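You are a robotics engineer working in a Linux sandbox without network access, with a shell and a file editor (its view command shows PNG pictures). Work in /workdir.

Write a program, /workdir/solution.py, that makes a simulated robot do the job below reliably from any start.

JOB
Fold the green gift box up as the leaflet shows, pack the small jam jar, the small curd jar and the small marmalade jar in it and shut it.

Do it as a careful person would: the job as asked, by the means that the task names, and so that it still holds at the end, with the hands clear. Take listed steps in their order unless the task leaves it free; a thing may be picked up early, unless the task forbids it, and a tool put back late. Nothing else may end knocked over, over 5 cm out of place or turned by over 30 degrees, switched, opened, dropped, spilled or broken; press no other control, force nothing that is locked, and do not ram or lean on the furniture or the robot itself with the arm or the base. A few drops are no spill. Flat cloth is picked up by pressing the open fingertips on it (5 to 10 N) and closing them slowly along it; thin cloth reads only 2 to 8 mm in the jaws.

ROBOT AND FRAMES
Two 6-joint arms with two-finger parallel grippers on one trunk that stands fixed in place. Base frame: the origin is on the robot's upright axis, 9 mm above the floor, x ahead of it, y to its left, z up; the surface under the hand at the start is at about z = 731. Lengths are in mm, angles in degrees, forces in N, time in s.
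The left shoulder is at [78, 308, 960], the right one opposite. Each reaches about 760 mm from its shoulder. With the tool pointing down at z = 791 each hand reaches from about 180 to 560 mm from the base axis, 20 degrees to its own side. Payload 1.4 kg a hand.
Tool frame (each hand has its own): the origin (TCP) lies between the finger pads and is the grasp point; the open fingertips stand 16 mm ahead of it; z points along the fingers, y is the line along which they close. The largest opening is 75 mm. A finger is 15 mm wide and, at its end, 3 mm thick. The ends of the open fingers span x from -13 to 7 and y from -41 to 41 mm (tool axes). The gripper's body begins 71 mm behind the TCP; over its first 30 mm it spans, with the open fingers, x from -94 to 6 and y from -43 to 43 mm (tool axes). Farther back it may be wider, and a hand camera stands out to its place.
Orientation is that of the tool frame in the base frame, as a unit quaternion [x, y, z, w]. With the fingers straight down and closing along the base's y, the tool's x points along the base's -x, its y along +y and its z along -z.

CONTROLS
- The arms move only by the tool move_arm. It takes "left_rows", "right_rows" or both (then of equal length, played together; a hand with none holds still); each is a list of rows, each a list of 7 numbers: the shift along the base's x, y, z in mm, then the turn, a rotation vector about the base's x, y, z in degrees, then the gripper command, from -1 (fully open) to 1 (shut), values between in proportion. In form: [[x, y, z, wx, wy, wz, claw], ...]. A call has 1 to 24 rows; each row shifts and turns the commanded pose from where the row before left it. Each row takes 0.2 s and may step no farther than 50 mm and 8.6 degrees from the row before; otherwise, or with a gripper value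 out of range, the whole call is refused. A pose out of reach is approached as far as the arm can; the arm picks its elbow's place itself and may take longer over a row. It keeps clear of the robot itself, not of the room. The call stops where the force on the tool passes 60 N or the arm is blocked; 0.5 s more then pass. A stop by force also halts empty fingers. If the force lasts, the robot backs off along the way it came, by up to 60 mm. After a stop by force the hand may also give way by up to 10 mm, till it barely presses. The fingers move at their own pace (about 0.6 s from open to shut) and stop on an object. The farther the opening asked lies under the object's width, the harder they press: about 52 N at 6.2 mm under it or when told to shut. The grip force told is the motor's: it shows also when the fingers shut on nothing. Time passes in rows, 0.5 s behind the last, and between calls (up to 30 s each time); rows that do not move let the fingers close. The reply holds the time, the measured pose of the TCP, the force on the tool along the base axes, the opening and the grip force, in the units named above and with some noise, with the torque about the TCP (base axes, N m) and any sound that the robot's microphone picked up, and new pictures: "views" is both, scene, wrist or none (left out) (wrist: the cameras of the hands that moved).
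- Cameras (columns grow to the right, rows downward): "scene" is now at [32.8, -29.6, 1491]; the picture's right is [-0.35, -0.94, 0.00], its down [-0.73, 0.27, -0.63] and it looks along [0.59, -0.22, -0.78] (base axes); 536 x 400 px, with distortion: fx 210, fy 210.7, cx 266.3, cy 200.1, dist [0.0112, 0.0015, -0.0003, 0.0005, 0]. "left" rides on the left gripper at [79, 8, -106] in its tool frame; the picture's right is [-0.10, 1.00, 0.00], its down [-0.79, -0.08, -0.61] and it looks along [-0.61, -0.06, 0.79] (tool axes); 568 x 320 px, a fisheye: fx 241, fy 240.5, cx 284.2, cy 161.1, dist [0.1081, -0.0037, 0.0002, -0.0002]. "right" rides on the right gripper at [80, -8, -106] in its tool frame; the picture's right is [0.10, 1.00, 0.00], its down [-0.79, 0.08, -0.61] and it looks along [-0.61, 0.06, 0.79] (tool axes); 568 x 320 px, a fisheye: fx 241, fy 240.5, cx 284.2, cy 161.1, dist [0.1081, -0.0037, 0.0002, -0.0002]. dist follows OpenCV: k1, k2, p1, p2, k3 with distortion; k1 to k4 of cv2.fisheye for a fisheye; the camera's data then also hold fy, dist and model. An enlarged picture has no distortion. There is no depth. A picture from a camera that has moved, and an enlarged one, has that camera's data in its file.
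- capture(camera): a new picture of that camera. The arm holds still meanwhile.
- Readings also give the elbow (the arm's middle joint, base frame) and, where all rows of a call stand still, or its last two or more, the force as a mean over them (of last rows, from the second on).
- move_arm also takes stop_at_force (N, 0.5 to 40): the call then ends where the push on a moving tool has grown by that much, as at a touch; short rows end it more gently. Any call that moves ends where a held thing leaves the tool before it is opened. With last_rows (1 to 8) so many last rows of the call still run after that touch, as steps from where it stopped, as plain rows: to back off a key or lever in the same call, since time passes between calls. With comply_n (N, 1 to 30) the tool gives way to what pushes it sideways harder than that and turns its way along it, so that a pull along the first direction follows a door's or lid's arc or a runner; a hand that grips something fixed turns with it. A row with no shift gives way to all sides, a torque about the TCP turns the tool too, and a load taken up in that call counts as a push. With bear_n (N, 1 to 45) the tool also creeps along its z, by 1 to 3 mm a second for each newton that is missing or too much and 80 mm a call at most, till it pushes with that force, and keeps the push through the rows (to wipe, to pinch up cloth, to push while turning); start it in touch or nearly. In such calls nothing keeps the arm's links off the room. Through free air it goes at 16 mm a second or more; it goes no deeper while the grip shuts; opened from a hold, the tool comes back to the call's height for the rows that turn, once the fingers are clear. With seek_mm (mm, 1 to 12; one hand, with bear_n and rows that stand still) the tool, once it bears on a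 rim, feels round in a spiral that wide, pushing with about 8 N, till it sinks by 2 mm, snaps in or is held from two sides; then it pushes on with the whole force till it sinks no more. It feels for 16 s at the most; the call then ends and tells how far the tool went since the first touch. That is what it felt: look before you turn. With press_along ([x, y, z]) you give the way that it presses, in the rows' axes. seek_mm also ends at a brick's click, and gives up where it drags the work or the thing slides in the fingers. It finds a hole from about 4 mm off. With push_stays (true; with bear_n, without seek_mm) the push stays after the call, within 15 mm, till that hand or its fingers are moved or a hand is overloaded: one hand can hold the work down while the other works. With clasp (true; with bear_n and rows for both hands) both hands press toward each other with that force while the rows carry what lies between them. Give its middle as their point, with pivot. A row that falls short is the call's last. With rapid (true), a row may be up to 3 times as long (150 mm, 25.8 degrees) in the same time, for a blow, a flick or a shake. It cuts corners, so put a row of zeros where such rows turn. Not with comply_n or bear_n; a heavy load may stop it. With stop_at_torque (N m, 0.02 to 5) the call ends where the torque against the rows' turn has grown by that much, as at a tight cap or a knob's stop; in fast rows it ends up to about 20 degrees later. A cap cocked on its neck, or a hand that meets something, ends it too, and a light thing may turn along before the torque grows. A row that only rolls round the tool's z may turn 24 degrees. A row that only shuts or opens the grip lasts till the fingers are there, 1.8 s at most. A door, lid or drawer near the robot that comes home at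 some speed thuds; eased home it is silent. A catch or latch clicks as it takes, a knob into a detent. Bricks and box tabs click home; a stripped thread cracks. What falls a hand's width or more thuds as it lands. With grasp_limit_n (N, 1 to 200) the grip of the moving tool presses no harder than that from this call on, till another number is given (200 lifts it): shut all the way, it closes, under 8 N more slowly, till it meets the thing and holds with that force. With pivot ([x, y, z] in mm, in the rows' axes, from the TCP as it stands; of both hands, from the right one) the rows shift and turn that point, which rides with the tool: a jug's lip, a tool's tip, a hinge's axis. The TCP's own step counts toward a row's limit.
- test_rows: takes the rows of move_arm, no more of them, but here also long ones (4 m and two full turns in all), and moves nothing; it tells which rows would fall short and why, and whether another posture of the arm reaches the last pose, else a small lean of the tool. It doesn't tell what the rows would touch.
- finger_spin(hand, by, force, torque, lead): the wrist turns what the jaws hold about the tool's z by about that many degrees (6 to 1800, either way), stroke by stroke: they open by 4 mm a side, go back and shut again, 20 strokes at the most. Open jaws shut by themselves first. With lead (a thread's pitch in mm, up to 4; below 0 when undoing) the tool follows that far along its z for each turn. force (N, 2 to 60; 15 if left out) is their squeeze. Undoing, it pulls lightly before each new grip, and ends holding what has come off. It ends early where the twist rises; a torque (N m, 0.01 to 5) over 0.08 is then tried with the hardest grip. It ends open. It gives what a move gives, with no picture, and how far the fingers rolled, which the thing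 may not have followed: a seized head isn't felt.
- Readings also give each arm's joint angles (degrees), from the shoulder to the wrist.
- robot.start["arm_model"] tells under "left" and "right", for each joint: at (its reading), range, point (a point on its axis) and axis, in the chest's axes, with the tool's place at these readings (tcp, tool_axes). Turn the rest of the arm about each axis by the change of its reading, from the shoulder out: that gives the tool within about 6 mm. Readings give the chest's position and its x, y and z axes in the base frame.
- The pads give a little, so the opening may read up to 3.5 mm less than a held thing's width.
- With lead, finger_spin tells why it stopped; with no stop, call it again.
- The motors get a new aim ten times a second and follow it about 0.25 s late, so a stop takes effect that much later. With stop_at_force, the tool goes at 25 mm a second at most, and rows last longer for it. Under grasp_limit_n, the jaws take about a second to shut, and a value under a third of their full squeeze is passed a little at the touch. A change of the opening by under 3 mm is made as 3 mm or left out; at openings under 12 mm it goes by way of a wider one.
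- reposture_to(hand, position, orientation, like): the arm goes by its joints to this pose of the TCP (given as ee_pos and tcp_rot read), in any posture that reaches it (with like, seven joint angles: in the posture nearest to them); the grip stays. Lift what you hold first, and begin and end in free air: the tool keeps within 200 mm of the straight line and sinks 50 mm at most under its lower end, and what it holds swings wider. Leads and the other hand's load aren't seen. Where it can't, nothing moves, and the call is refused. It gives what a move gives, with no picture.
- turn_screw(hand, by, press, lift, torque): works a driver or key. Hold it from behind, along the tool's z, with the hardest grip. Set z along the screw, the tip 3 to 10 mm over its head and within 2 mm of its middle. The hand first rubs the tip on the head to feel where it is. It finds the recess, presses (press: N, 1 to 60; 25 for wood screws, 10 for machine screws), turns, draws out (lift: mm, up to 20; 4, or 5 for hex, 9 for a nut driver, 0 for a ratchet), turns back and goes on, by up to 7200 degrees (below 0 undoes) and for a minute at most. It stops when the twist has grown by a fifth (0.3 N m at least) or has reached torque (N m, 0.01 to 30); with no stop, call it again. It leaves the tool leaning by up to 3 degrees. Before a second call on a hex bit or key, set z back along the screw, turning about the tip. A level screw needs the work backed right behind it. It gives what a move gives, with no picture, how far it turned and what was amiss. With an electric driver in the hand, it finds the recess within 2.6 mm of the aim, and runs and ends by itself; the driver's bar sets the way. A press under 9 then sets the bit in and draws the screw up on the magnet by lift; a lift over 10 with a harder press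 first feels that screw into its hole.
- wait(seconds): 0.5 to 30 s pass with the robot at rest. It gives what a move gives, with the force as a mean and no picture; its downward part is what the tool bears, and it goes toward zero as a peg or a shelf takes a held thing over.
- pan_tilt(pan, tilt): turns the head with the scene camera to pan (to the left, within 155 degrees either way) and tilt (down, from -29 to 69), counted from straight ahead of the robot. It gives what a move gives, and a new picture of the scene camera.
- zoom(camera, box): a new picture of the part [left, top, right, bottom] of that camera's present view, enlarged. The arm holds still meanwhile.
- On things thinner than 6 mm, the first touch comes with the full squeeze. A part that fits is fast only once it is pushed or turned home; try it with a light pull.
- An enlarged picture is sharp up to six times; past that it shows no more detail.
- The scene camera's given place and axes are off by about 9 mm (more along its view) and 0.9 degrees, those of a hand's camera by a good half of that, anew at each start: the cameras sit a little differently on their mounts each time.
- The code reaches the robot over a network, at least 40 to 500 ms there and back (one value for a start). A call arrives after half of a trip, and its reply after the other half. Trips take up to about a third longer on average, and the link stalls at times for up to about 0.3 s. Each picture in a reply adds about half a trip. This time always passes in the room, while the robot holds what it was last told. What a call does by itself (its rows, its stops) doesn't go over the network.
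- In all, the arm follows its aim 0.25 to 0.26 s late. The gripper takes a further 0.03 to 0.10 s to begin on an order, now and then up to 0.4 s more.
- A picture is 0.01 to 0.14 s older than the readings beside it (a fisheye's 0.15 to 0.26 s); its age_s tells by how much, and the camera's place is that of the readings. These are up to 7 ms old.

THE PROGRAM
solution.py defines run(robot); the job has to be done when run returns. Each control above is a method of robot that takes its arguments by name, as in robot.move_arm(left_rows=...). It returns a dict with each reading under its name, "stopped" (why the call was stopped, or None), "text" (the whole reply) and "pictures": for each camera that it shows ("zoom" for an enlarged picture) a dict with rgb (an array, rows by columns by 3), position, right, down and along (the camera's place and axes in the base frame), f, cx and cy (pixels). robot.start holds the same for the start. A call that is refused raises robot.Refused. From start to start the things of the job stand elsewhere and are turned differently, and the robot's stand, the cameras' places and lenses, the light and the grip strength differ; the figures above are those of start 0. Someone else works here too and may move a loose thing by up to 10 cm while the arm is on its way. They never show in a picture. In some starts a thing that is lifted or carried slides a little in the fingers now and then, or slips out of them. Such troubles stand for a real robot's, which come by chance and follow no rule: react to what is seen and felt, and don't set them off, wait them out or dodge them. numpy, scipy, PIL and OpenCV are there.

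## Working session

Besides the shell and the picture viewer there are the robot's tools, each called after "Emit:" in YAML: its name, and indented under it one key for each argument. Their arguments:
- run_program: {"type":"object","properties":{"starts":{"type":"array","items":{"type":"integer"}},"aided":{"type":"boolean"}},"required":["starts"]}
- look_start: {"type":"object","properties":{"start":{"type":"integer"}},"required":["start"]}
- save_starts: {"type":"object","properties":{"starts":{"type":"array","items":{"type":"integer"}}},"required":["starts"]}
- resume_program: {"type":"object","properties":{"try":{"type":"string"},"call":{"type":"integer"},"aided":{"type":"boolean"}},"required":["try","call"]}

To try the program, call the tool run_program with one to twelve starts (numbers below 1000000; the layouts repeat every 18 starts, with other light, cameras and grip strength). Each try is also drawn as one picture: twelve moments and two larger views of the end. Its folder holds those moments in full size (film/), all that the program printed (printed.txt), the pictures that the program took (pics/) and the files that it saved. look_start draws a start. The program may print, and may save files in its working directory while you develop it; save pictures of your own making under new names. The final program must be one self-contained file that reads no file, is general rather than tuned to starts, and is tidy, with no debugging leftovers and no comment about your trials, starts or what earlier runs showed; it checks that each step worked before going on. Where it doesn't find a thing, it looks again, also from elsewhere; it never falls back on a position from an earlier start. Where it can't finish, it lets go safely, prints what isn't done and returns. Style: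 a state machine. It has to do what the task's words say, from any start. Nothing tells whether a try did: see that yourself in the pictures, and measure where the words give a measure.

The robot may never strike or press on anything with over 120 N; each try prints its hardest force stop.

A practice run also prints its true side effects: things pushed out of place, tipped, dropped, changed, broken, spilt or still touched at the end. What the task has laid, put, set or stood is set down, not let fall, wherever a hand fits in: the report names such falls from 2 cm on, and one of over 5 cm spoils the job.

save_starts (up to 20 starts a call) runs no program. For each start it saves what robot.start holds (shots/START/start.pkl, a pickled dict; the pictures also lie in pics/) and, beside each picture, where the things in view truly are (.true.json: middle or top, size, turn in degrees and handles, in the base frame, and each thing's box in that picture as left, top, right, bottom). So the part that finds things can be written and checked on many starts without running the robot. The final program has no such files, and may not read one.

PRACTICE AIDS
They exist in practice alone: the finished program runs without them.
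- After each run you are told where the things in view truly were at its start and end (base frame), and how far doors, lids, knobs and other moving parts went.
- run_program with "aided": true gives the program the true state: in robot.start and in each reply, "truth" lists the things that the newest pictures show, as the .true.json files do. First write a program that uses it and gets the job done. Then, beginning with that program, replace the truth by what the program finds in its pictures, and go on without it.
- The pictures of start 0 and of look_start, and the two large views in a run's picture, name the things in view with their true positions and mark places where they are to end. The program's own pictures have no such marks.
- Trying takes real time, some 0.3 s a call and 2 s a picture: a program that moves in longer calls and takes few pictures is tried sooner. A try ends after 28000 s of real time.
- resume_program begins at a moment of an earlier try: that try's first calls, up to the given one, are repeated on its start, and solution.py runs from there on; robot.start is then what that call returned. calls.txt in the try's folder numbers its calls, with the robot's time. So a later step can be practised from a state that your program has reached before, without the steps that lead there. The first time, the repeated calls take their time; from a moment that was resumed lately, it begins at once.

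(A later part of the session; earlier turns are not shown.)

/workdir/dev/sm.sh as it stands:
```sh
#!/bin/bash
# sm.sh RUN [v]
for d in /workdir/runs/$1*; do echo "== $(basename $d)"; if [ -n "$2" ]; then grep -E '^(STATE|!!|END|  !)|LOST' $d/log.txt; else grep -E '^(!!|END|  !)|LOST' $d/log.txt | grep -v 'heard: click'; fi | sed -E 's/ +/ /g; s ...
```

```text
truly, parts that move: green gift box right outer wall turns from 90 (shut) to 0 (open) degrees: -0 at the start, -0 to 90.4 on the way, 89.6 at the end; green gift box right wall top turns from 90 (shut) to 0 (open) degrees: -0 at the start, -0 to 99.1 on the way, 94 at the end; green gift box right front ear turns from 90 (shut) to 0 (open) degrees: -0 at the start, -77.7 to 172 on the way, 89.4 at the end; green gift box right back ear turns from 90 (shut) to 0 (open) degrees: 0 at the start, -76.5 to 172 on the way, 89.5 at the end; green gift box right inner wall turns from 90 (shut) to 0 (open) degrees: -0 at the start, -0 to 111.8 on the way, 85.3 at the end; green gift box front wall turns from 90 (shut) to 0 (open) degrees: 0 at the start, 0 to 161.2 on the way, 89.2 at the end; green gift box back wall turns from 90 (shut) to 0 (open) degrees: -0 at the start, -0 to 160.9 on the way, 91.2 at the end; green gift box right lid wing turns from 90 (shut) to 0 (open) degrees: 0 at the start, 0 to 145.8 on the way, 89 at the end
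Trying to stand the jars aside: the left hand holds no jar.

start 111: the program ran to its end; ended at 1044 s after 507 calls; force stops 0; side effects: none; picture: runs/160_start111/film.png
truly, at the start (base frame, mm): green gift box middle [482.0, 21.0, 738.0], turned -122.0 degrees; small jam jar middle [439.0, 210.0, 757.0], turned -19.0 degrees; green gift box inside top [485.0, 19.0, 740.0], turned -122.0 degrees; small curd jar middle [487.0, 298.0, 757.0], turned 15.0 degrees; small marmalade jar middle [463.0, -326.0, 757.0], turned -56.0 degrees; green gift box left front ear middle [472.0, 160.0, 738.0], turned to -0.0 degrees (shut 90.0, open 0.0); green gift box front wall middle [412.0, 65.0, 738.0], turned to 0.0 degrees (shut 90.0, open 0.0); green gift box right front ear middle [353.0, -31.0, 738.0], turned to -0.0 degrees (shut 90.0, open 0.0); green gift box left outer wall middle [548.0, 127.0, 738.0], turned to -0.0 degrees (shut 90.0, open 0.0); green gift box left wall top middle [566.0, 157.0, 738.0], turned to -0.0 degrees (shut 90.0, open 0.0); green gift box right inner wall middle [379.0, -144.0, 738.0], turned to -0.0 degrees (shut 90.0, open 0.0); green gift box right wall top middle [397.0, -115.0, 738.0], turned to -0.0 degrees (shut 90.0, open 0.0); green gift box right outer wall middle [416.0, -85.0, 738.0], turned to -0.0 degrees (shut 90.0, open 0.0); green gift box left inner wall middle [584.0, 186.0, 738.0], turned to -0.0 degrees (shut 90.0, open 0.0); green gift box left back ear middle [610.0, 74.0, 738.0], turned to 0.0 degrees (shut 90.0, open 0.0); green gift box right back ear middle [492.0, -118.0, 738.0], turned to 0.0 degrees (shut 90.0, open 0.0)
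truly, at the end (base frame, mm): green gift box middle [410.0, -14.0, 738.0], turned -91.0 degrees; small jam jar middle [402.0, -12.0, 760.0], turned -99.0 degrees; green gift box inside top [414.0, -14.0, 740.0], turned -91.0 degrees; small curd jar middle [413.0, 35.0, 760.0], turned -77.0 degrees; green gift box left wall top middle [411.0, 76.0, 801.0], turned to 93.3 degrees (shut 90.0, open 0.0); green gift box left front ear middle [382.0, 77.0, 768.0], turned to 89.4 degrees (shut 90.0, open 0.0); green gift box right wall top middle [409.0, -104.0, 801.0], turned to 93.9 degrees (shut 90.0, open 0.0); green gift box right front ear middle [380.0, -104.0, 768.0], turned to 89.4 degrees (shut 90.0, open 0.0); green gift box left outer wall middle [411.0, 80.0, 770.0], turned to 89.6 degrees (shut 90.0, open 0.0); green gift box left inner wall middle [411.0, 72.0, 770.0], turned to 86.1 degrees (shut 90.0, open 0.0); green gift box right outer wall middle [409.0, -107.0, 770.0], turned to 89.6 degrees (shut 90.0, open 0.0); green gift box left lid wing middle [413.0, 68.0, 776.0], turned to 89.0 degrees (shut 90.0, open 0.0)
truly, parts that move: green gift box left front ear turns from 90 (shut) to 0 (open) degrees: -0 at the start, -59.4 to 172 on the way, 89.4 at the end; green gift box front wall turns from 90 (shut) to 0 (open) degrees: 0 at the start, 0 to 156.5 on the way, 89.2 at the end; green gift box right front ear turns from 90 (shut) to 0 (open) degrees: -0 at the start, -59.4 to 172 on the way, 89.4 at the end; green gift box left outer wall turns from 90 (shut) to 0 (open) degrees: -0 at the start, -0 to 90.4 on the way, 89.6 at the end; green gift box left wall top turns from 90 (shut) to 0 (open) degrees: -0 at the start, -0 to 93.4 on the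 way, 93.3 at the end; green gift box right inner wall turns from 90 (shut) to 0 (open) degrees: -0 at the start, -0 to 107.5 on the way, 85.4 at the end; green gift box right wall top turns from 90 (shut) to 0 (open) degrees: -0 at the start, -0 to 98.2 on the way, 93.9 at the end; green gift box right outer wall turns from 90 (shut) to 0 (open) degrees: -0 at the start, -0.3 to 90.4 on the way, 89.6 at the end

start 112: the program ran to its end; ended at 1263 s after 527 calls; force stops 0; side effects: none; picture: runs/160_start112/film.png
truly, at the start (base frame, mm): green gift box middle [460.0, -85.0, 741.0], turned -88.0 degrees; small jam jar middle [441.0, 240.0, 760.0], turned -112.0 degrees; green gift box inside top [464.0, -85.0, 743.0], turned -88.0 degrees; small curd jar middle [686.0, 21.0, 760.0], turned 138.0 degrees; small marmalade jar middle [667.0, -355.0, 760.0], turned 85.0 degrees; green gift box right front ear middle [382.0, -200.0, 741.0], turned to -0.0 degrees (shut 90.0, open 0.0); green gift box right inner wall middle [466.0, -279.0, 741.0], turned to -0.0 degrees (shut 90.0, open 0.0); green gift box right wall top middle [465.0, -245.0, 741.0], turned to -0.0 degrees (shut 90.0, open 0.0); green gift box right outer wall middle [464.0, -210.0, 741.0], turned to 0.0 degrees (shut 90.0, open 0.0); green gift box left front ear middle [376.0, 25.0, 741.0], turned to -0.0 degrees (shut 90.0, open 0.0); green gift box left inner wall middle [455.0, 108.0, 741.0], turned to -0.0 degrees (shut 90.0, open 0.0); green gift box front wall middle [378.0, -87.0, 741.0], turned to 0.0 degrees (shut 90.0, open 0.0); green gift box right back ear middle [545.0, -196.0, 741.0], turned to 0.0 degrees (shut 90.0, open 0.0); green gift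 box left wall top middle [456.0, 75.0, 741.0], turned to -0.0 degrees (shut 90.0, open 0.0); green gift box left outer wall middle [457.0, 40.0, 741.0], turned to 0.0 degrees (shut 90.0, open 0.0); green gift box back wall middle [544.0, -83.0, 741.0], turned to -0.0 degrees (shut 90.0, open 0.0)
truly, at the end (base frame, mm): green gift box middle [420.0, 2.0, 741.0], turned -90.0 degrees; small jam jar middle [435.0, 51.0, 763.0], turned 168.0 degrees; green gift box inside top [424.0, 2.0, 743.0], turned -90.0 degrees; small curd jar middle [421.0, 4.0, 763.0], turned 74.0 degrees; green gift box right wall top middle [421.0, -88.0, 804.0], turned to 93.6 degrees (shut 90.0, open 0.0); green gift box left wall top middle [419.0, 92.0, 804.0], turned to 93.0 degrees (shut 90.0, open 0.0); green gift box right front ear middle [391.0, -88.0, 772.0], turned to 89.4 degrees (shut 90.0, open 0.0); green gift box left front ear middle [390.0, 92.0, 772.0], turned to 89.4 degrees (shut 90.0, open 0.0); green gift box right outer wall middle [421.0, -91.0, 773.0], turned to 89.6 degrees (shut 90.0, open 0.0); green gift box left outer wall middle [419.0, 96.0, 773.0], turned to 89.6 degrees (shut 90.0, open 0.0); green gift box right inner wall middle [421.0, -84.0, 773.0], turned to 85.8 degrees (shut 90.0, open 0.0); green gift box right lid wing middle [422.0, -80.0, 779.0], turned to 89.0 degrees (shut 90.0, open 0.0)
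truly, parts that move: green gift box right front ear turns from 90 (shut) to 0 (open) degrees: -0 at the start, -69.9 to 172 on the way, 89.4 at the end; green gift box right inner wall turns from 90 (shut) to 0 (open) degrees: -0 at the start, -0 to 110.9 on the way, 85.8 at the end; green gift box right wall top turns from 90 (shut) to 0 (open) degrees: -0 at the start, -0 to 94 on the way, 93.6 at the end; green gift box right outer wall turns from 90 (shut) to 0 (open) degrees: 0 at the start, -0.2 to 90.4 on the way, 89.6 at the end; green gift box left front ear turns from 90 (shut) to 0 (open) degrees: -0 at the start, -69.9 to 171.9 on the way, 89.4 at the end; green gift box left inner wall turns from 90 (shut) to 0 (open) degrees: -0 at the start, -0 to 110.8 on the way, 86.3 at the end; green gift box front wall turns from 90 (shut) to 0 (open) degrees: 0 at the start, 0 to 159.7 on the way, 89.2 at the end; green gift box right back ear turns from 90 (shut) to 0 (open) degrees: 0 at the start, -41.7 to 167.6 on the way, 89.5 at the end

start 113: the program ran to its end; ended at 1229 s after 593 calls; force stops 0; side effects: none; picture: runs/160_start113/film.png
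truly, at the start (base frame, mm): green gift box middle [425.0, 128.0, 737.0], turned 39.0 degrees; small jam jar middle [357.0, 434.0, 755.0], turned 6.0 degrees; green gift box inside top [422.0, 131.0, 738.0], turned 39.0 degrees; small curd jar middle [539.0, 411.0, 755.0], turned 66.0 degrees; small marmalade jar middle [448.0, -106.0, 755.0], turned -112.0 degrees; green gift box left inner wall middle [274.0, 7.0, 737.0], turned to -0.0 degrees (shut 90.0, open 0.0); green gift box left wall top middle [300.0, 28.0, 737.0], turned to -0.0 degrees (shut 90.0, open 0.0); green gift box left outer wall middle [327.0, 50.0, 737.0], turned to -0.0 degrees (shut 90.0, open 0.0); green gift box right lid wing middle [403.0, 322.0, 737.0], turned to 0.0 degrees (shut 90.0, open 0.0); green gift box left front ear middle [388.0, -6.0, 737.0], turned to -0.0 degrees (shut 90.0, open 0.0); green gift box tuck flap middle [273.0, 317.0, 737.0], turned to -0.0 degrees (shut 90.0, open 0.0); green gift box left back ear middle [286.0, 121.0, 737.0], turned to 0.0 degrees (shut 90.0, open 0.0); green gift box lid middle [321.0, 256.0, 737.0], turned to -0.0 degrees (shut 90.0, open 0.0); green gift box right back ear middle [461.0, 262.0, 737.0], turned to 0.0 degrees (shut 90.0, open 0.0); green gift box back wall middle [372.0, 193.0, 737.0], turned to -0.0 degrees (shut 90.0, open 0.0); green gift box left lid wing middle [240.0, 190.0, 737.0], turned to 0.0 degrees (shut 90.0, open 0.0)
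truly, at the end (base frame, mm): green gift box middle [413.0, -44.0, 737.0], turned -90.0 degrees; small jam jar middle [415.0, 5.0, 758.0], turned -109.0 degrees; green gift box inside top [417.0, -44.0, 738.0], turned -90.0 degrees; small curd jar middle [407.0, -47.0, 758.0], turned -36.0 degrees; small marmalade jar middle [417.0, -96.0, 758.0], turned -52.0 degrees; green gift box right wall top middle [412.0, -135.0, 800.0], turned to 92.0 degrees (shut 90.0, open 0.0); green gift box right front ear middle [383.0, -134.0, 767.0], turned to 89.4 degrees (shut 90.0, open 0.0); green gift box right outer wall middle [412.0, -138.0, 769.0], turned to 89.6 degrees (shut 90.0, open 0.0); green gift box right inner wall middle [412.0, -131.0, 769.0], turned to 87.3 degrees (shut 90.0, open 0.0); green gift box right lid wing middle [414.0, -127.0, 774.0], turned to 89.0 degrees (shut 90.0, open 0.0)
truly, parts that move: green gift box left inner wall turns from 90 (shut) to 0 (open) degrees: -0 at the start, -0 to 100.9 on the way, 85.2 at the end; green gift box left wall top turns from 90 (shut) to 0 (open) degrees: -0 at the start, -0 to 94.2 on the way, 94.2 at the end; green gift box left outer wall turns from 90 (shut) to 0 (open) degrees: -0 at the start, -0 to 90.4 on the way, 89.6 at the end; green gift box right lid wing turns from 90 (shut) to 0 (open) degrees: 0 at the start, 0 to 144.9 on the way, 89 at the end; green gift box left front ear turns from 90 (shut) to 0 (open) degrees: -0 at the start, -77.6 to 171.9 on the way, 89.4 at the end; green gift box tuck flap turns from 90 (shut) to 0 (open) degrees: -0 at the start, -0 to 126.5 on the way, 88.1 at the end; green gift box left back ear turns from 90 (shut) to 0 (open) degrees: 0 at the start,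 -39.3 to 156.3 on the way, 89.5 at the end; green gift box lid turns from 90 (shut) to 0 (open) degrees: -0 at the start, -57.9 to 91.5 on the way, 91.5 at the end

start 114: the program ran to its end; ended at 1264 s after 520 calls; force stops 0; side effects: none; picture: runs/160_start114/film.png
truly, at the start (base frame, mm): green gift box middle [460.0, -132.0, 741.0], turned -88.0 degrees; small jam jar middle [658.0, 65.0, 760.0], turned -49.0 degrees; green gift box inside top [464.0, -132.0, 743.0], turned -88.0 degrees; small curd jar middle [429.0, 149.0, 760.0], turned -6.0 degrees; small marmalade jar middle [346.0, -348.0, 760.0], turned -61.0 degrees; green gift box right front ear middle [382.0, -248.0, 741.0], turned to -0.0 degrees (shut 90.0, open 0.0); green gift box right outer wall middle [464.0, -257.0, 741.0], turned to -0.0 degrees (shut 90.0, open 0.0); green gift box front wall middle [377.0, -136.0, 741.0], turned to 0.0 degrees (shut 90.0, open 0.0); green gift box right wall top middle [466.0, -292.0, 741.0], turned to -0.0 degrees (shut 90.0, open 0.0); green gift box right inner wall middle [467.0, -326.0, 741.0], turned to -0.0 degrees (shut 90.0, open 0.0); green gift box left inner wall middle [452.0, 61.0, 741.0], turned to -0.0 degrees (shut 90.0, open 0.0); green gift box left front ear middle [374.0, -23.0, 741.0], turned to -0.0 degrees (shut 90.0, open 0.0); green gift box left wall top middle [453.0, 27.0, 741.0], turned to -0.0 degrees (shut 90.0, open 0.0); green gift box right back ear middle [545.0, -242.0, 741.0], turned to 0.0 degrees (shut 90.0, open 0.0); green gift box left outer wall middle [455.0, -8.0, 741.0], turned to -0.0 degrees (shut 90.0, open 0.0); green gift box back wall middle [543.0, -129.0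, 741.0], turned to -0.0 degrees (shut 90.0, open 0.0)
truly, at the end (base frame, mm): green gift box middle [414.0, 2.0, 741.0], turned -88.0 degrees; small jam jar middle [423.0, 53.0, 763.0], turned -117.0 degrees; green gift box inside top [418.0, 2.0, 743.0], turned -88.0 degrees; small curd jar middle [412.0, 2.0, 763.0], turned -74.0 degrees; green gift box right wall top middle [416.0, -89.0, 804.0], turned to 93.0 degrees (shut 90.0, open 0.0); green gift box left wall top middle [411.0, 92.0, 804.0], turned to 91.7 degrees (shut 90.0, open 0.0); green gift box right front ear middle [387.0, -89.0, 772.0], turned to 89.4 degrees (shut 90.0, open 0.0); green gift box left front ear middle [382.0, 91.0, 772.0], turned to 89.4 degrees (shut 90.0, open 0.0); green gift box right outer wall middle [416.0, -92.0, 773.0], turned to 89.6 degrees (shut 90.0, open 0.0); green gift box left outer wall middle [411.0, 95.0, 773.0], turned to 89.6 degrees (shut 90.0, open 0.0); green gift box right inner wall middle [416.0, -85.0, 773.0], turned to 86.4 degrees (shut 90.0, open 0.0); green gift box right lid wing middle [417.0, -81.0, 779.0], turned to 89.0 degrees (shut 90.0, open 0.0); green gift box left inner wall middle [411.0, 88.0, 773.0], turned to 87.7 degrees (shut 90.0, open 0.0); green gift box left lid wing middle [413.0, 84.0, 779.0], turned to 89.0 degrees (shut 90.0, open 0.0)
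truly, parts that move: green gift box right front ear turns from 90 (shut) to 0 (open) degrees: -0 at the start, -57.3 to 172 on the way, 89.4 at the end; green gift box right outer wall turns from 90 (shut) to 0 (open) degrees: -0 at the start, -0 to 90.4 on the way, 89.6 at the end; green gift box front wall turns from 90 (shut) to 0 (open) degrees: 0 at the start, 0 to 156 on the way, 89.2 at the end; green gift box right wall top turns from 90 (shut) to 0 (open) degrees: -0 at the start, -0.1 to 96.4 on the way, 93 at the end; green gift box right inner wall turns from 90 (shut) to 0 (open) degrees: -0 at the start, -0.1 to 110.8 on the way, 86.4 at the end; green gift box left inner wall turns from 90 (shut) to 0 (open) degrees: -0 at the start, -0 to 109.8 on the way, 87.7 at the end; green gift box left front ear turns from 90 (shut) to 0 (open) degrees: -0 at the start, -57.3 to 171.9 on the way, 89.4 at the end; green gift box left wall top turns from 90 (shut) to 0 (open) degrees: -0 at the start, -0 to 91.9 on the way, 91.7 at the end

start 115: the program ran to its end; ended at 1448 s after 672 calls; force stops 0; side effects: none; picture: runs/160_start115/film.png
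truly, at the start (base frame, mm): green gift box middle [508.0, 75.0, 745.0], turned 138.0 degrees; small jam jar middle [387.0, 382.0, 764.0], turned -139.0 degrees; green gift box inside top [505.0, 72.0, 747.0], turned 138.0 degrees; small curd jar middle [610.0, 376.0, 764.0], turned -162.0 degrees; small marmalade jar middle [662.0, -124.0, 764.0], turned -164.0 degrees; green gift box right lid wing middle [320.0, 22.0, 745.0], turned to 0.0 degrees (shut 90.0, open 0.0); green gift box tuck flap middle [347.0, -106.0, 745.0], turned to -0.0 degrees (shut 90.0, open 0.0); green gift box lid middle [398.0, -48.0, 745.0], turned to -0.0 degrees (shut 90.0, open 0.0); green gift box right back ear middle [369.0, 89.0, 745.0], turned to 0.0 degrees (shut 90.0, open 0.0); green gift box back wall middle [452.0, 13.0, 745.0], turned to -0.0 degrees (shut 90.0, open 0.0); green gift box left lid wing middle [477.0, -117.0, 745.0], turned to 0.0 degrees (shut 90.0, open 0.0); green gift box right outer wall middle [414.0, 158.0, 745.0], turned to -0.0 degrees (shut 90.0, open 0.0); green gift box right wall top middle [388.0, 182.0, 745.0], turned to -0.0 degrees (shut 90.0, open 0.0); green gift box left back ear middle [537.0, -61.0, 745.0], turned to 0.0 degrees (shut 90.0, open 0.0); green gift box right inner wall middle [363.0, 204.0, 745.0], turned to -0.0 degrees (shut 90.0, open 0.0); green gift box left outer wall middle [601.0, -8.0, 745.0], turned to -0.0 degrees (shut 90.0, open 0.0)
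truly, at the end (base frame, mm): green gift box middle [442.0, -10.0, 745.0], turned -89.0 degrees; small jam jar middle [446.0, 37.0, 767.0], turned 118.0 degrees; green gift box inside top [446.0, -10.0, 747.0], turned -89.0 degrees; small curd jar middle [436.0, -10.0, 767.0], turned 102.0 degrees; green gift box left wall top middle [440.0, 80.0, 808.0], turned to 92.9 degrees (shut 90.0, open 0.0); green gift box right wall top middle [444.0, -100.0, 808.0], turned to 94.6 degrees (shut 90.0, open 0.0); green gift box right front ear middle [415.0, -101.0, 776.0], turned to 89.4 degrees (shut 90.0, open 0.0); green gift box left front ear middle [410.0, 79.0, 776.0], turned to 89.4 degrees (shut 90.0, open 0.0)
truly, parts that move: green gift box right lid wing turns from 90 (shut) to 0 (open) degrees: 0 at the start, 0 to 148.9 on the way, 89 at the end; green gift box tuck flap turns from 90 (shut) to 0 (open) degrees: -0 at the start, -0 to 135.2 on the way, 88.1 at the end; green gift box lid turns from 90 (shut) to 0 (open) degrees: -0 at the start, -68.3 to 91.5 on the way, 91.5 at the end; green gift box right back ear turns from 90 (shut) to 0 (open) degrees: 0 at the start, -72 to 167.2 on the way, 89.5 at the end; green gift box back wall turns from 90 (shut) to 0 (open) degrees: -0 at the start, -0.1 to 159.9 on the way, 91.2 at the end; green gift box left lid wing turns from 90 (shut) to 0 (open) degrees: 0 at the start, -6.1 to 143 on the way, 89 at the end; green gift box right outer wall turns from 90 (shut) to 0 (open) degrees: -0 at the start, -0.8 to 90.4 on the way, 89.6 at the end; green gift box right wall top turns from 90 (shut) to 0 (open) degrees: -0 at the start, -0 to 98 on the way, 94.6 at the end
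Trying to slide the blank within reach: a finger has lost its corner.
Trying to slide the blank within reach: a finger has lost its corner.

start 116: the program ran to its end; ended at 1188 s after 539 calls; force stops 0; side effects: none; picture: runs/160_start116/film.png
truly, at the start (base frame, mm): green gift box middle [406.0, -49.0, 736.0], turned -120.0 degrees; small jam jar middle [627.0, 232.0, 754.0], turned -98.0 degrees; green gift box inside top [409.0, -51.0, 737.0], turned -120.0 degrees; small curd jar middle [550.0, 155.0, 754.0], turned 148.0 degrees; small marmalade jar middle [455.0, -306.0, 754.0], turned -94.0 degrees; green gift box right front ear middle [279.0, -106.0, 736.0], turned to -0.0 degrees (shut 90.0, open 0.0); green gift box right outer wall middle [344.0, -157.0, 736.0], turned to -0.0 degrees (shut 90.0, open 0.0); green gift box right wall top middle [327.0, -187.0, 736.0], turned to -0.0 degrees (shut 90.0, open 0.0); green gift box right inner wall middle [310.0, -217.0, 736.0], turned to -0.0 degrees (shut 90.0, open 0.0); green gift box front wall middle [334.0, -8.0, 736.0], turned to 0.0 degrees (shut 90.0, open 0.0); green gift box right back ear middle [421.0, -187.0, 736.0], turned to 0.0 degrees (shut 90.0, open 0.0); green gift box back wall middle [478.0, -90.0, 736.0], turned to -0.0 degrees (shut 90.0, open 0.0); green gift box right lid wing middle [497.0, -221.0, 736.0], turned to 0.0 degrees (shut 90.0, open 0.0); green gift box left front ear middle [391.0, 90.0, 736.0], turned to -0.0 degrees (shut 90.0, open 0.0); green gift box lid middle [549.0, -130.0, 736.0], turned to -0.0 degrees (shut 90.0, open 0.0); green gift box left outer wall middle [468.0, 60.0, 736.0], turned to -0.0 degrees (shut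 90.0, open 0.0)
truly, at the end (base frame, mm): green gift box middle [417.0, 7.0, 736.0], turned -90.0 degrees; small jam jar middle [409.0, 6.0, 757.0], turned 174.0 degrees; green gift box inside top [421.0, 7.0, 737.0], turned -90.0 degrees; small curd jar middle [417.0, 57.0, 757.0], turned 77.0 degrees; green gift box left wall top middle [417.0, 98.0, 799.0], turned to 93.5 degrees (shut 90.0, open 0.0); green gift box left front ear middle [388.0, 98.0, 766.0], turned to 89.4 degrees (shut 90.0, open 0.0); green gift box left outer wall middle [417.0, 101.0, 767.0], turned to 89.6 degrees (shut 90.0, open 0.0); green gift box right wall top middle [416.0, -83.0, 799.0], turned to 92.7 degrees (shut 90.0, open 0.0); green gift box left inner wall middle [417.0, 94.0, 768.0], turned to 85.8 degrees (shut 90.0, open 0.0); green gift box left lid wing middle [419.0, 90.0, 773.0], turned to 89.0 degrees (shut 90.0, open 0.0); green gift box right front ear middle [387.0, -82.0, 766.0], turned to 89.4 degrees (shut 90.0, open 0.0); green gift box right outer wall middle [416.0, -86.0, 767.0], turned to 89.6 degrees (shut 90.0, open 0.0)
truly, parts that move: green gift box right front ear turns from 90 (shut) to 0 (open) degrees: -0 at the start, -46.1 to 172 on the way, 89.4 at the end; green gift box right outer wall turns from 90 (shut) to 0 (open) degrees: -0 at the start, -0.1 to 90.4 on the way, 89.6 at the end; green gift box right wall top turns from 90 (shut) to 0 (open) degrees: -0 at the start, -0.1 to 95.6 on the way, 92.7 at the end; green gift box right inner wall turns from 90 (shut) to 0 (open) degrees: -0 at the start, -0.1 to 110.4 on the way, 86.7 at the end; green gift box front wall turns from 90 (shut) to 0 (open) degrees: 0 at the start, 0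 to 152.5 on the way, 89.2 at the end; green gift box right back ear turns from 90 (shut) to 0 (open) degrees: 0 at the start, -53.1 to 171.4 on the way, 89.5 at the end; green gift box back wall turns from 90 (shut) to 0 (open) degrees: -0 at the start, -0 to 154.6 on the way, 91.2 at the end; green gift box right lid wing turns from 90 (shut) to 0 (open) degrees: 0 at the start, 0 to 146.6 on the way, 89 at the end
```

```bash
cd /workdir; dev/sm.sh 160; cat runs/160_start105/log.txt | cut -c1-200 | head -60; cat src/i_jars.py
```

```text
== 160_start105
!! stand the jars aside: the jar has gone.
!! stand the jars aside: the jar has gone.
!! stand the jars aside: the jar has gone.
!! stand the jars aside: the jar has gone.
END 73 None box 447 20 -137 cpu 9
== 160_start106
END 571 None box 393 -1 -87 rt=92 lt=94 rfe=89 lfe=89 ro=90 lo=90 ri=87 rw=89 li=86 lw=89 cpu 251
== 160_start107
END 528 None box 403 -1 -92 rt=93 rfe=89 lt=93 ro=90 lfe=89 ri=86 rw=89 lo=90 li=86 lw=89 cpu 271
== 160_start108
END 537 None box 417 0 -89 rt=94 lt=94 rfe=89 lfe=89 ro=90 lo=90 ri=86 rw=89 li=85 cpu 258
== 160_start109
END 499 None box 366 10 -90 lt=94 rt=94 lfe=89 lo=90 rfe=89 li=86 ro=90 lw=89 ri=85 rw=89 cpu 212
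== 160_start110
 ! 32 stopped in row 9 (left hand): the held thing left the tool; the commanded pose is now the measured one
!! stand the jars aside: the left hand holds no jar.
END 516 None box 394 -8 -87 rt=94 lt=94 rfe=89 lfe=89 ro=90 lo=90 ri=85 rw=89 li=85 lw=89 cpu 285
== 160_start111
END 507 None box 410 -14 -91 lt=93 lfe=89 rt=94 rfe=89 lo=90 li=86 ro=90 lw=89 cpu 250
== 160_start112
END 527 None box 420 2 -90 rt=94 lt=93 rfe=89 lfe=89 ro=90 lo=90 ri=86 rw=89 cpu 230
== 160_start113
END 593 None box 413 -44 -90 rt=92 rfe=89 ro=90 ri=87 rw=89 cpu 237
== 160_start114
END 520 None box 414 2 -88 rt=93 lt=92 rfe=89 lfe=89 ro=90 lo=90 ri=86 rw=89 li=88 lw=89 cpu 234
== 160_start115
!! slide the blank within reach: a finger has lost its corner.
!! slide the blank within reach: a finger has lost its corner.
END 672 None box 442 -10 -89 lt=93 rt=95 rfe=89 lfe=89 cpu 283
== 160_start116
END 539 None box 417 7 -90 lt=94 lfe=89 lo=90 rt=93 li=86 lw=89 rfe=89 ro=90 cpu 244
STATE 0 SURVEY box 447 20 -137 
   2 m search_box L[-200  440  240] lag[0 0 0] F[0 0 0] w74.9 R[-200 -439  240] lag[ 0 -1  0] F[0 0 0] w74.9
  4 look search_box s #0 587/598 err[-0.6  2.2] -1.3
   6 m survey L[ -15 -214  239] lag[-1  0  1] F[0 0 1] w74.9 R[209  38 240] lag[1 2 0] F[0 0 0] w74.9
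  7 look survey l #1 438/466 err[-1.3  0.9] -1.3
  8 look survey r #2 504/509 err[1.8 2.1] -1.1
STATE 8 CLEAR box 447 20 -137  jam[277, 358, 763] cur[466, 349, 763] mar[543, -266, 763]
  plan [395.   0.] -175 [410.   0.] -90 table 230 4 [-550.  770.] [ 436. -189.  215.]
   9 m jars_on_table L[-131 -444  240] lag[-1  0  0] F[0 0 0] w74.9 R[457 210 241] lag[-1  1 -1] F[ 0  0 -1] w74.9
   13 m take_jar L[-635 -447   81] lag[ 0 -2 -1] F[0 0 0] w74.9
!! Trying to stand the jars aside: the jar has gone.
   15 m release L[-635 -447   81] lag[0 0 0] F[-1  0  0] w74.9
   16 m release L[-635 -446   82] lag[ 1  0 -1] F[-1  0  0] w74.9
   17 m release L[-591 -445  104] lag[ 0 -3  0] F[1 0 1] w74.9
   18 m release L[-590 -447  173] lag[ 0 -1  1] F[2 0 1] w74.9
   19 m release R[457 209 242] lag[0 1 0] F[0 0 0] w74.9
   20 m release R[457 209 242] lag[0 0 0] F[0 0 0] w74.9
   21 m release R[457 210 291] lag[ 0 -1  0] F[0 0 2] w74.9
   21 m release R[457 210 291] lag[ 0 -1 70] F[0 0 2] w74.9
STATE 21 RECOVER box 447 20 -137 
   22 m search_box L[-132 -445  239] lag[0 1 1] F[0 0 1] w74.9 R[456 211 240] lag[0 0 0] F[ 0  0 -2] w74.9
  24 look search_box s #3 585/599 err[1.7 2.3] -1.1
STATE 24 CLEAR box 447 20 -137  jam[277, 358, 763] cur[466, 349, 763] mar[543, -266, 763]
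  plan [395.   0.] -175 [410.   0.] -90 table 230 4 [-550.  770.] [ 436. -189.  215.]
   25 m jars_on_table L[-130 -444  239] lag[0 0 1] F[0 0 1] w74.9 R[456 212 239] lag[1 0 1] F[ 0  0 -1] w74.9
   29 m take_jar L[-634 -447   83] lag[ 1 -3 -3] F[-1  0 -1] w74.9
!! Trying to stand the jars aside: the jar has gone.
   31 m release L[-636 -445   86] lag[ 2 -3 -3] F[-1  0  0] w74.9
   32 m release L[-635 -447   85] lag[ 1  0 -2] F[-1  0  0] w74.9
   33 m release L[-590 -448  105] lag[0 0 2] F[1 0 1] w74.9
   34 m release L[-591 -449  175] lag[0 0 2] F[2 0 1] w74.9
   35 m release R[456 212 239] lag[0 0 0] F[ 0  0 -1] w74.9
   36 m release R[456 212 239] lag[0 0 0] F[ 0  0 -1] w74.9
   37 m release R[456 212 291] lag[ 0  0 -2] F[0 0 1] w74.9
   37 m release R[456 212 291] lag[ 0  0 68] F[0 0 1] w74.9
STATE 37 RECOVER box 447 20 -137 
   38 m search_box L[-130 -445  239] lag[-1  1  1] F[0 0 1] w74.9 R[456 212 240] lag[0 0 0] F[ 0  0 -2] w74.9
  40 look search_box s #4 584/599 err[1.6 2.4] -1.1
STATE 40 CLEAR box 447 20 -137  jam[277, 358, 763] cur[466, 349, 763] mar[543, -266, 763]
  plan [395.   0.] -175 [410.   0.] -90 table 230 4 [-550.  770.] [ 436. -189.  215.]
   41 m jars_on_table L[-130 -445  239] lag[-1  1  1] F[0 0 1] w74.9 R[457 212 240] lag[-1  0  0] F[ 0  0 -2] w74.9
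   45 m take_jar L[-634 -462   80] lag[-1  1  1] F[ 0  0 -1] w74.9
   47 m take_jar L[-615 -502   75] lag[0 1 4] F[3 1 2] w74.9
   49 m take_jar L[-584 -520   75] lag[-1  0  3] F[0 0 1] w74.9
!! Trying to stand the jars aside: the jar has gone.
   51 m release L[-583 -520   75] lag[0 0 0] F[0 0 0] w74.9
   52 m release L[-583 -520   76] lag[ 0  1 -1] F[0 0 0] w74.9
   53 m release L[-547 -516  110] lag[ 2 -1 -2] F[0 0 0] w74.9
   54 m release L[-547 -516  180] lag[ 2 -1 -2] F[1 0 1] w74.9
   55 m release R[457 212 240] lag[0 0 0] F[ 0  0 -2] w74.9
   56 m release R[457 212 240] lag[0 0 0] F[ 0  0 -2] w74.9
   57 m release R[459 212 292] lag[-2  0 -2] F[0 0 1] w74.9
   57 m release R[459 212 292] lag[-2  0 68] F[0 0 1] w74.9
STATE 57 RECOVER box 447 20 -137 
   58 m search_box L[-132 -443  243] lag[ 1  0 -3] F[ 0 -1 -3] w74.9 R[457 211 239] lag[-1  1  1] F[ 0  0 -1] w74.9
  60 look search_box s #5 587/596 err[1.6 2.2] -1.1
STATE 60 CLEAR box 447 20 -137  jam[277, 358, 763] cur[466, 349, 763] mar[543, -266, 763]
  plan [395.   0.] -175 [410.   0.] -90 table 230 4 [-550.  770.] [ 436. -189.  215.]
   61 m jars_on_table L[-131 -443  242] lag[ 0 -1 -2] F[ 0 -1 -2] w74.9 R[457 212 238] lag[0 0 2] F[0 0 0] w74.9
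   65 m take_jar L[-641 -460   82] lag[1 2 0] F[-1  0  0] w74.9


# ---------------------------------------------------------------- jars

JAR_COUNT, JAR_GRIP = 3, 25
SLOTS = {"left": [(0, -3), (-50, 10), (50, 10)], "right": [(0, -3), (50, 10), (-50, 10)]}
PACKING_ROOM = at_height(both_halves([(130, -90), (170, 110), (110, 220)]), 0)


def hand_for(point):
    return "left" if point[1] > 0 else "right"


def in_box(rig, jar):
    return np.all(abs(carry(inverse(rig.box), jar.middle)[:2]) < (HALF_X, HALF_Y))


def spots_in_box(rig, jars):
    return [carry(inverse(rig.box), jar.middle)[:2] for jar in jars if jar.upright and in_box(rig, jar)][:JAR_COUNT]


def slots_for(spots):
    return min(itertools.permutations(SLOTS["left"], len(spots)), key=lambda slots: np.sum(np.subtract(slots, spots) ** 2))


def jars_on_table(job):
    """The middles of the jars that stand outside the box. If the hands hide one, they wait elsewhere."""
    rig, table, jars = job.rig, job.table, []

    def with_those_in(picture, camera):
        seen = [jar for jar in find_jars(picture, camera, rig.box[2, 3])
                if table.margin(jar.middle) > 0 and jar.middle[0] < 850]
        job.filled = max(job.filled, set(slots_for(spots_in_box(rig, seen))), key=len)
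        return distinct(jars + [jar for jar in seen if not in_box(rig, jar)])

    def missing():
        return len(jars) + len(job.filled) < JAR_COUNT

    for waiting in ((), (330, 230, 40)):
        rig.travel({hand: aside(rig, hand, *waiting) for hand in HANDS})
        for along in np.linspace(table.ends[0], table.ends[1] - 500, 3):
            strip = list(itertools.product((0, 520), (along, along + 500), rig.box[2:3, 3]))
            picture = rig.close_up(carry(table.frame, strip))
            jars = with_those_in(picture, rig.head_camera(picture))
        for hand in HANDS:
            if missing():
                jars = with_those_in(*rig.view(hand))
        if not missing():
            return [jar.middle for jar in jars[:JAR_COUNT - len(job.filled)]]
    raise Trouble("a jar isn't in view")


def grasp_comfort(table, hand, pose, others):
    """How far a hand that is round a jar stays from its limits, the leaflet and the other jars."""
    fingers = carry(pose, list(itertools.product((6, -25), (-42, 42), (0,))) + [(6, 0, -25), (-50, 0, -45)])
    gaps = [np.linalg.norm(fingers - other, axis=1).min() - 30 for other in others]
    corners = carry(pose, HAND_CORNERS)
    return min(comfort(hand, pose), comfort(hand, up(pose, 60)), table.leaflet_gap(corners).min() - 5,
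               corners[:, 2].min() - pose[2, 3] + JAR_HEIGHT / 2, *gaps)


def jar_grasp(table, hand, middle, others, destination):
    """The plainest grasp, in the base frame, that is comfortable here and at destination(grasp, middle)."""
    def merit(way):
        pose = leaning(hand, middle + 7 * Z, *way) @ frame((5, 0, 8))
        least = min(grasp_comfort(table, hand, end, others) for end in (pose, destination(pose, middle)))
        return 10 * min(least, 12) - abs(way[0] - 8) - abs(way[1]) / 6 - 150 * abs(pose[2, 1]), pose

    return max(map(merit, itertools.product(range(-45, 66, 5), range(-90, 91, 15))), key=lambda pair: pair[0])[1]


def sight_jar(rig, hand, middle, others):
    """Where the hand's camera sees the jar near middle. The size that it sees tells the hand's true height."""
    picture, camera = rig.view(hand)
    seen = [jar.middle for jar in find_jars(picture, camera, rig.box[2, 3])
            if np.linalg.norm(jar.middle - middle) < 130 and not in_box(rig, jar)
            and all(np.linalg.norm(jar.middle - other) > 30 for other in others)]
    require(seen, "the jar has gone")
    rough = min(seen, key=lambda point: np.linalg.norm(point - middle))
    exact = ranged(picture, camera, rough)
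    if exact is None or abs(exact[2] - rough[2]) > 25:
        return rough
    rig.trim[hand][2] += rough[2] - exact[2]
    return vec(*exact[:2], rough[2])


def take_jar(rig, table, hand, middle, others, destination):
    """Grips the jar that was seen at middle. Returns the hand's pose now and at the destination."""
    for _ in range(4):
        pose = jar_grasp(table, hand, middle, others, destination)
        rig.travel({hand: Goal(inverse(rig.box) @ up(pose, 60), FULL_OPENING)}, grasp_limit_n=200)
        before, middle = middle, sight_jar(rig, hand, middle, others)
        if np.linalg.norm(middle - before) < 12:
            break
    pose = shifted(pose, *(middle - before))
    rig.go(hand, inverse(rig.box) @ up(pose, 35))
    rig.settle(hand, tolerance=2)
    rig.go(hand, inverse(rig.box) @ pose, speed=80)
    require(abs(rig.lag(hand)[2]) < 8, "the fingers have met something")
    rig.go(hand, Goal(inverse(rig.box) @ pose, 0), grasp_limit_n=JAR_GRIP, rest=5)
    require_jar(rig, hand)
    return inverse(rig.box) @ pose, inverse(rig.box) @ destination(pose, middle)


def holds_jar(rig, hand):
    return rig.opening[hand] == 0 and 34 < rig.width(hand) < 48


def require_jar(rig, hand):
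    require(holds_jar(rig, hand), f"the {hand} hand holds no jar")


def set_down(rig, hand, pose, clear, tolerance=20):
    rig.go(hand, Goal(pose, push=-2 * Z), speed=50)
    require_jar(rig, hand)
    require(rig.lag(hand)[2] > -tolerance, "the jar has met something on its way down")
    rig.go(hand, Goal(pose, 53), None, None, up(pose, clear), grasp_limit_n=200)


@contextlib.contextmanager
def carrying(rig, hand, origin):
    """Whatever goes wrong on the way, a jar that is still held is stood back where it was."""
    try:
        yield
    except Trouble:
        if holds_jar(rig, hand):
            rig.go(hand, *[up(pose, 100 - pose[2, 3]) for pose in (rig.pose(hand), origin)], up(origin, 25))
            set_down(rig, hand, origin, 60)
        raise


def parking_spot(table, room, middle, others):
    spots = at_height(GRID[::4, ::4].reshape(-1, 2), middle[2])
    spots = spots[(table.margin(spots) > 55) & (table.leaflet_gap(spots) > 70) & (spots[:, 0] > 300)]
    spots = [spot for spot in spots if hand_for(spot) == hand_for(middle) and room(spot) > 10
             and all(np.linalg.norm(spot - other) > 100 for other in others)]
    require(spots, "there is no room for a jar")
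    return min(spots, key=lambda spot: np.linalg.norm(spot - middle) - 10 * min(room(spot), 35))


def move_jar(rig, table, middle, spot, others):
    hand = hand_for(middle)

    def destination(grasp, middle):
        swing = outward(hand, spot)[0] - outward(hand, middle)[0]
        return about(spot, swing * Z) @ shifted(grasp, *(spot - middle))

    here, there = take_jar(rig, table, hand, middle, others, destination)
    crossing = any(np.linalg.norm(np.linspace(middle, spot, 20) - other, axis=1).min() < 80 for other in others)
    with carrying(rig, hand, here):
        rig.go(hand, *[up(end, 60 if crossing else 24) for end in (here, there)])
        set_down(rig, hand, there, 60)


def park_jars(job, area, reach):
    """Stands the jars outside an area and within a reach of the shoulders. Returns their middles."""
    def room(middle):
        return min(reach - outward(hand_for(middle), middle)[1], gap_to(area, middle) - 30)

    for _ in range(3 * JAR_COUNT):
        jars = jars_on_table(job)
        if all(room(middle) > 0 for middle in jars):
            return jars
        middle, *others = sorted(jars, key=lambda middle: (room(middle) > 0, -abs(middle[1])))
        move_jar(job.rig, job.table, middle, parking_spot(job.table, room, middle, others), others)
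    raise Trouble("a jar is still in the way")


def clear_jars(job):
    park_jars(job, work_area(job.table, job.rig.box, job.plan), 630)


def pack_jar(job, middle, others):
    rig, hand = job.rig, hand_for(middle)
    side, slot = 1 if hand == "right" else -1, next(slot for slot in SLOTS[hand] if slot not in job.filled)

    def destination(grasp, middle):
        closing = math.degrees(math.atan2(grasp[1, 1], grasp[0, 1]))
        return rig.box @ frame((*slot, BOARD + JAR_HEIGHT / 2), turn((-90 * side - closing) * Z)) @ shifted(grasp, *-middle)

    here, inside = take_jar(rig, job.table, hand, middle, others, destination)
    halfway = frame((220 * side, -10, 115), between(here, inside, 0.6)[:3, :3])
    with carrying(rig, hand, here):
        rig.go(hand, up(here, 60), halfway, up(inside, 85))
        require_jar(rig, hand)
        rig.look(hand)
        rig.go(hand, up(inside, 72), up(inside, 48), speed=80)
        rig.settle(hand, tolerance=2)
        set_down(rig, hand, inside, 90, tolerance=12)
    job.filled.add(slot)
    rig.go(hand, beside(hand))


def shift_jar(rig, spot, slot):
    hand, side = ("right", 1) if spot[0] > 0 else ("left", -1)
    here, there = (sided(hand, hand_pose((side * x + 3, np.clip(y, -17, 17), 29), 180, (8, -y / 3))) for x, y in (spot, slot))
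    rig.travel({hand: beside(hand)})
    rig.travel({hand: Goal(up(here, 60), 56)})
    rig.look(hand)
    rig.go(hand, up(here, 42))
    rig.settle(hand, tolerance=2)
    rig.go(hand, Goal(here, push=-Z), speed=40)
    rig.go(hand, Goal(here, 0), grasp_limit_n=JAR_GRIP, rest=5)
    require_jar(rig, hand)
    rig.go(hand, up(here, 9), up(there, 9), speed=50)
    rig.settle(hand, tolerance=2)
    set_down(rig, hand, there, 85)
    rig.go(hand, beside(hand))


def arrange_jars(job):
    """Stands packed jars back in their slots. Elsewhere they would be in the way of the next jar, a wing or the flap."""
    rig = job.rig
    for _ in range(2 * len(job.filled)):
        rig.look("scene")
        picture = rig.close_up(carry(rig.box, np.concatenate(box_outlines(rig.folds))))
        spots = spots_in_box(rig, find_jars(picture, rig.head_camera(picture), rig.box[2, 3] + BOARD))
        slots = slots_for(spots)
        job.filled = max(set(slots), job.filled, key=len)
        astray = [(spot, slot) for spot, slot in zip(spots, slots) if abs(spot[0] - slot[0]) > 7.5 or spot[1] < -19]
        if not astray:
            return
        shift_jar(rig, *min(astray, key=lambda pair: abs(pair[1][0])))
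        rig.travel({hand: aside(rig, hand) for hand in HANDS})


def pack_jars(job):
    for _ in range(2 * JAR_COUNT):
        jars = park_jars(job, [hull(carry(job.rig.box, PACKING_ROOM))], 520)
        arrange_jars(job)
        if not jars:
            return
        hands = [hand_for(middle) for middle in jars]
        jars.sort(key=lambda middle: (-hands.count(hand_for(middle)), abs(middle[1])))
        pack_jar(job, jars[0], jars[1:])
    raise Trouble("a jar is still outside")
```

```bash
cd /workdir && cat src/d_table.py; ls runs/160_start105/pics | head -30
```

```text
# ---------------------------------------------------------------- the table and what is on it

TABLE_GUESS = 735.0  # height of the table top until it has been measured
CELL = 5.0
GRID = np.stack(np.meshgrid(np.arange(50, 1000, CELL), np.arange(-800, 800, CELL), indexing="ij"), -1)
IN_FRONT = (abs(GRID - (500, 0)) < (200, 450)).all(-1)
JAR_RADIUS, JAR_HEIGHT, LABEL_RADIUS = 21.5, 40.0, 14.5


def top_view(picture, camera, height):
    """The colours of GRID at a height, and which of its cells the picture holds."""
    points = carry(inverse(camera), at_height(GRID.reshape(-1, 2), height))
    pixels = picture.project(points).reshape(GRID.shape)
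    return picture.colours(pixels), picture.holds(pixels, 1)


def seen_at(picture, camera, pixels, height):
    """The points at a height that the pixels show."""
    rays = picture.rays(pixels) @ camera[:3, :3].T
    return camera[:3, 3] + rays * (height - camera[2, 3]) / np.minimum(rays[:, 2:], -0.2)


def colours_in_front(picture):
    rgb, held = top_view(picture, picture.pose, TABLE_GUESS)
    return rgb[held & IN_FRONT]


def white_balance(picture):
    """The gains that make the table top a light grey."""
    rgb = colours_in_front(picture)
    level = np.percentile(rgb.mean(1), 85)
    rgb = rgb[rgb.max(1) < 250]
    white = np.median(rgb[rgb.min(1) >= np.percentile(rgb.min(1), 90)], 0)
    return 205 / level * white.mean() / white


def card_greenness(pictures):
    rgb = np.concatenate([colours_in_front(picture) for picture in pictures])
    values = greenness(rgb[rgb[:, 1] > 60])
    return float(np.median(np.r_[values[values > 0.06], CARD_GREEN]))


def grown(mask, cells):
    return cv2.dilate(mask.astype(np.uint8), cv2.getStructuringElement(cv2.MORPH_ELLIPSE, (2 * cells + 1,) * 2))


def draw_box(place, folds, eye, size, corner):
    """What the box hides of the table from an eye, on a map whose first cell lies at corner."""
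    drawn = np.zeros(size, np.uint8)
    for outline in box_outlines(folds):
        rays = carry(place, outline) - eye
        cells = (eye[:2] + rays[:, :2] * (place[2, 3] - eye[2]) / rays[:, 2:] - corner) / CELL
        cv2.fillPoly(drawn, [np.round(cells[:, ::-1] * 8).astype(np.int32)], 1, shift=3)
    return drawn


def find_box(picture, camera, folds, near, reach, swing):
    """The box's likeliest place within reach (mm) and swing (degrees) of near, after the area that speaks for it."""
    rgb, held = top_view(picture, camera, near[2, 3])
    votes = np.where(picture.is_card(rgb), 1, -1 * (rgb.max(-1) > 90)) * held
    votes, best, place = np.pad(votes.astype(np.float32), 66), 0.0, near
    within = (np.linalg.norm(GRID - near[:2, 3], axis=-1) < reach).astype(np.uint8)
    for angle in range(-swing, swing + 1, 3):
        turned = near @ frame(axes=turn(angle * Z))
        shape = draw_box(turned, folds, camera[:3, 3], (133, 133), near[:2, 3] - 66 * CELL)
        scores = cv2.matchTemplate(votes, (2.0 * shape - grown(shape, 4)).astype(np.float32), cv2.TM_CCORR)
        _, score, _, (column, row) = cv2.minMaxLoc(scores, within)
        if score > max(best, 0.4 * shape.sum()):
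            best, place = score, frame((*GRID[row, column], near[2, 3]), turned[:3, :3])
    return best, place


class Table:
    """The table's near edge, its ends and the leaflet that stands on it.

    Its frame has x pointing across the table from the near edge, and y along that edge.
    """

    def __init__(self, picture, camera, blank):
        rgb, held = top_view(picture, camera, blank[2, 3])
        shown = held & (grown(draw_box(blank, {}, camera[:3, 3], held.shape, GRID[0, 0]), 3) == 0)
        rgb, cells = cv2.blur(rgb, (3, 3))[shown], at_height(GRID[shown], 0)
        grey = np.ptp(rgb, axis=1) < 0.08 * rgb.max(1) + 8
        votes = np.where(grey | (rgb.min(1) > 175), rgb.min(1) > 115, -1)
        marks = np.arange(-1000, 1000, CELL)

        def near_edge(angle):
            counts = np.histogram(cells @ vec(cos(angle), sin(angle), 0), marks, weights=votes)[0]
            rise = np.convolve(counts, [1] * 5 + [-1] * 5, "same")
            return rise.max(), marks[rise.argmax()] + 5, angle

        _, distance, angle = max(map(near_edge, range(-50, 51)))
        self.frame = frame(axes=turn(angle * Z)) @ frame(distance * X)
        depth, along, _ = carry(inverse(self.frame), cells).T
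        band = (depth > 15) & (depth < 400)
        total = np.cumsum(np.histogram(along[band], marks, weights=np.minimum(votes, 0.3)[band])[0] - 0.1)
        last = np.argmax(total - np.minimum.accumulate(total))
        self.ends = marks[np.argmin(total[:last + 1]) + 1], marks[last]
        drawn = picture.is_card(rgb) & (depth > 250) & (along > self.ends[0] + 150) & (along < self.ends[1] - 150)
        self.leaflet = None
        if drawn.sum() > 50:
            foot = np.percentile(depth[drawn], 2)
            right, left = np.percentile(along[drawn & (depth < foot + 110)], (1, 99))
            self.leaflet = foot - 40, right - 35, left + 55

    def margin(self, points):
        """How far points of the base frame lie inside the table's edges."""
        depth, along, _ = carry(inverse(self.frame), points).T
        return np.minimum(depth, np.minimum(along - self.ends[0], self.ends[1] - along))

    def leaflet_gap(self, points):
        depth, along, _ = carry(inverse(self.frame), points).T
        foot, right, left = self.leaflet or (np.inf, 0, 0)
        return np.maximum(foot - depth, np.maximum(right - along, along - left))


class Jar(NamedTuple):
    middle: np.ndarray
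    hue: float
    upright: bool  # the round label on its lid is seen lying level
    fit: float


def circle_through(points):
    """The centre of the circle that fits points of a plane, and their distances from it."""
    centre = np.linalg.lstsq(at_height(2 * points, 1.0), (points ** 2).sum(1), rcond=None)[0][:2]
    return centre, np.linalg.norm(points - centre, axis=1)


def jar_outline(picture, camera, middle):
    ring = [(JAR_RADIUS * cos(angle), JAR_RADIUS * sin(angle)) for angle in range(0, 360, 15)]
    rims = np.concatenate([at_height(ring, z) for z in (-JAR_HEIGHT / 2, JAR_HEIGHT / 2)])
    return cv2.convexHull(picture.project(carry(inverse(camera), middle + rims)).astype(np.float32))


def jar_of_patch(picture, camera, height, patch, holes, hue):
    """The jar that a coloured patch with holes would be."""
    def middle_of(outline):
        moments = cv2.moments(outline)
        pixel = vec(moments["m10"], moments["m01"]) / (moments["m00"] + 1e-9)
        return seen_at(picture, camera, pixel, height + JAR_HEIGHT / 2)[0]

    seen = cv2.convexHull(patch.astype(np.float32))
    middle, upright = middle_of(seen), False
    middle += middle - middle_of(jar_outline(picture, camera, middle))
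    for hole in holes:
        centre, radii = circle_through(seen_at(picture, camera, hole, height + JAR_HEIGHT)[:, :2])
        if abs(radii.mean() - LABEL_RADIUS) < 3.5 and radii.std() < 1.2:
            middle, upright = vec(*centre, height + JAR_HEIGHT / 2), True
    expected = jar_outline(picture, camera, middle)
    common, _ = cv2.intersectConvexConvex(seen, expected)
    return Jar(middle, hue, upright, common / (cv2.contourArea(seen) + cv2.contourArea(expected) - common))


def find_jars(picture, camera, height):
    """The red, orange and yellow jars that stand at a height."""
    hue, saturation, value = cv2.split(cv2.cvtColor(cv2.GaussianBlur(picture.rgb, (3, 3), 0), cv2.COLOR_RGB2HSV))
    jars = []
    for tint, least in itertools.product(range(-12, 61, 8), (0.2, 0.33, 0.46)):
        mask = (abs(wrap(hue - tint)) < 13) & (saturation > least) & (saturation * value > 16)
        contours, tree = cv2.findContours(mask.astype(np.uint8), cv2.RETR_CCOMP, cv2.CHAIN_APPROX_NONE)
        large = [(index, contour) for index, contour in enumerate(contours) if cv2.contourArea(contour) > 60]
        for index, patch in large:
            if tree[0, index, 3] < 0:
                holes = [hole for number, hole in large if tree[0, number, 3] == index]
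                tone = float(np.median(wrap(hue[patch[:, 0, 1], patch[:, 0, 0]])))
                jars.append(jar_of_patch(picture, camera, height, patch, holes, tone))
    return distinct([jar for jar in jars if jar.fit > (0.25 if jar.upright else 0.55)])


def ranged(picture, camera, middle):
    """Where a jar that is taken to be at middle is, by the size of the label on its lid; None without one."""
    spokes, steps = vec(*[(cos(angle), sin(angle), 0) for angle in range(0, 360, 10)]), np.arange(9, 20, 0.3)
    eye, top = camera[:3, 3], middle + JAR_HEIGHT / 2 * Z
    for _ in range(3):
        pixels = picture.project(carry(inverse(camera), top + np.kron(spokes, steps[:, None])))
        red, _, blue = picture.colours(pixels).T
        radii, _ = steepest_rise((red - 1.3 * blue).reshape(len(spokes), -1), steps)
        rim = (top + spokes * radii[:, None])[:, :2]
        for count in (36, 30, 26, 26):
            centre, radii = circle_through(rim[:count])
            rim = rim[np.argsort(abs(np.linalg.norm(rim - centre, axis=1) - np.median(radii)))]
        top = eye + (vec(*centre, top[2]) - eye) * LABEL_RADIUS / radii.mean()
    return top - JAR_HEIGHT / 2 * Z if radii.std() < 0.5 else None


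def distinct(jars):
    """The best sighting of each jar, best first."""
    kept = []
    for jar in sorted(jars, key=lambda jar: -jar.fit - jar.upright):
        if all(np.linalg.norm(jar.middle - other.middle) > 35 for other in kept):
            kept.append(jar)
    return kept
000_left.json
000_left.png
000_right.json
000_right.png
000_scene.json
000_scene.png
001_scene.json
001_scene.png
003_scene.json
003_scene.png
004_zoom.json
004_zoom.png
005_scene.json
005_scene.png
007_left.json
007_left.png
008_right.json
008_right.png
011_zoom.json
011_zoom.png
012_zoom.json
012_zoom.png
013_zoom.json
013_zoom.png
016_left.json
016_left.png
027_scene.json
027_scene.png
028_zoom.json
028_zoom.png
```

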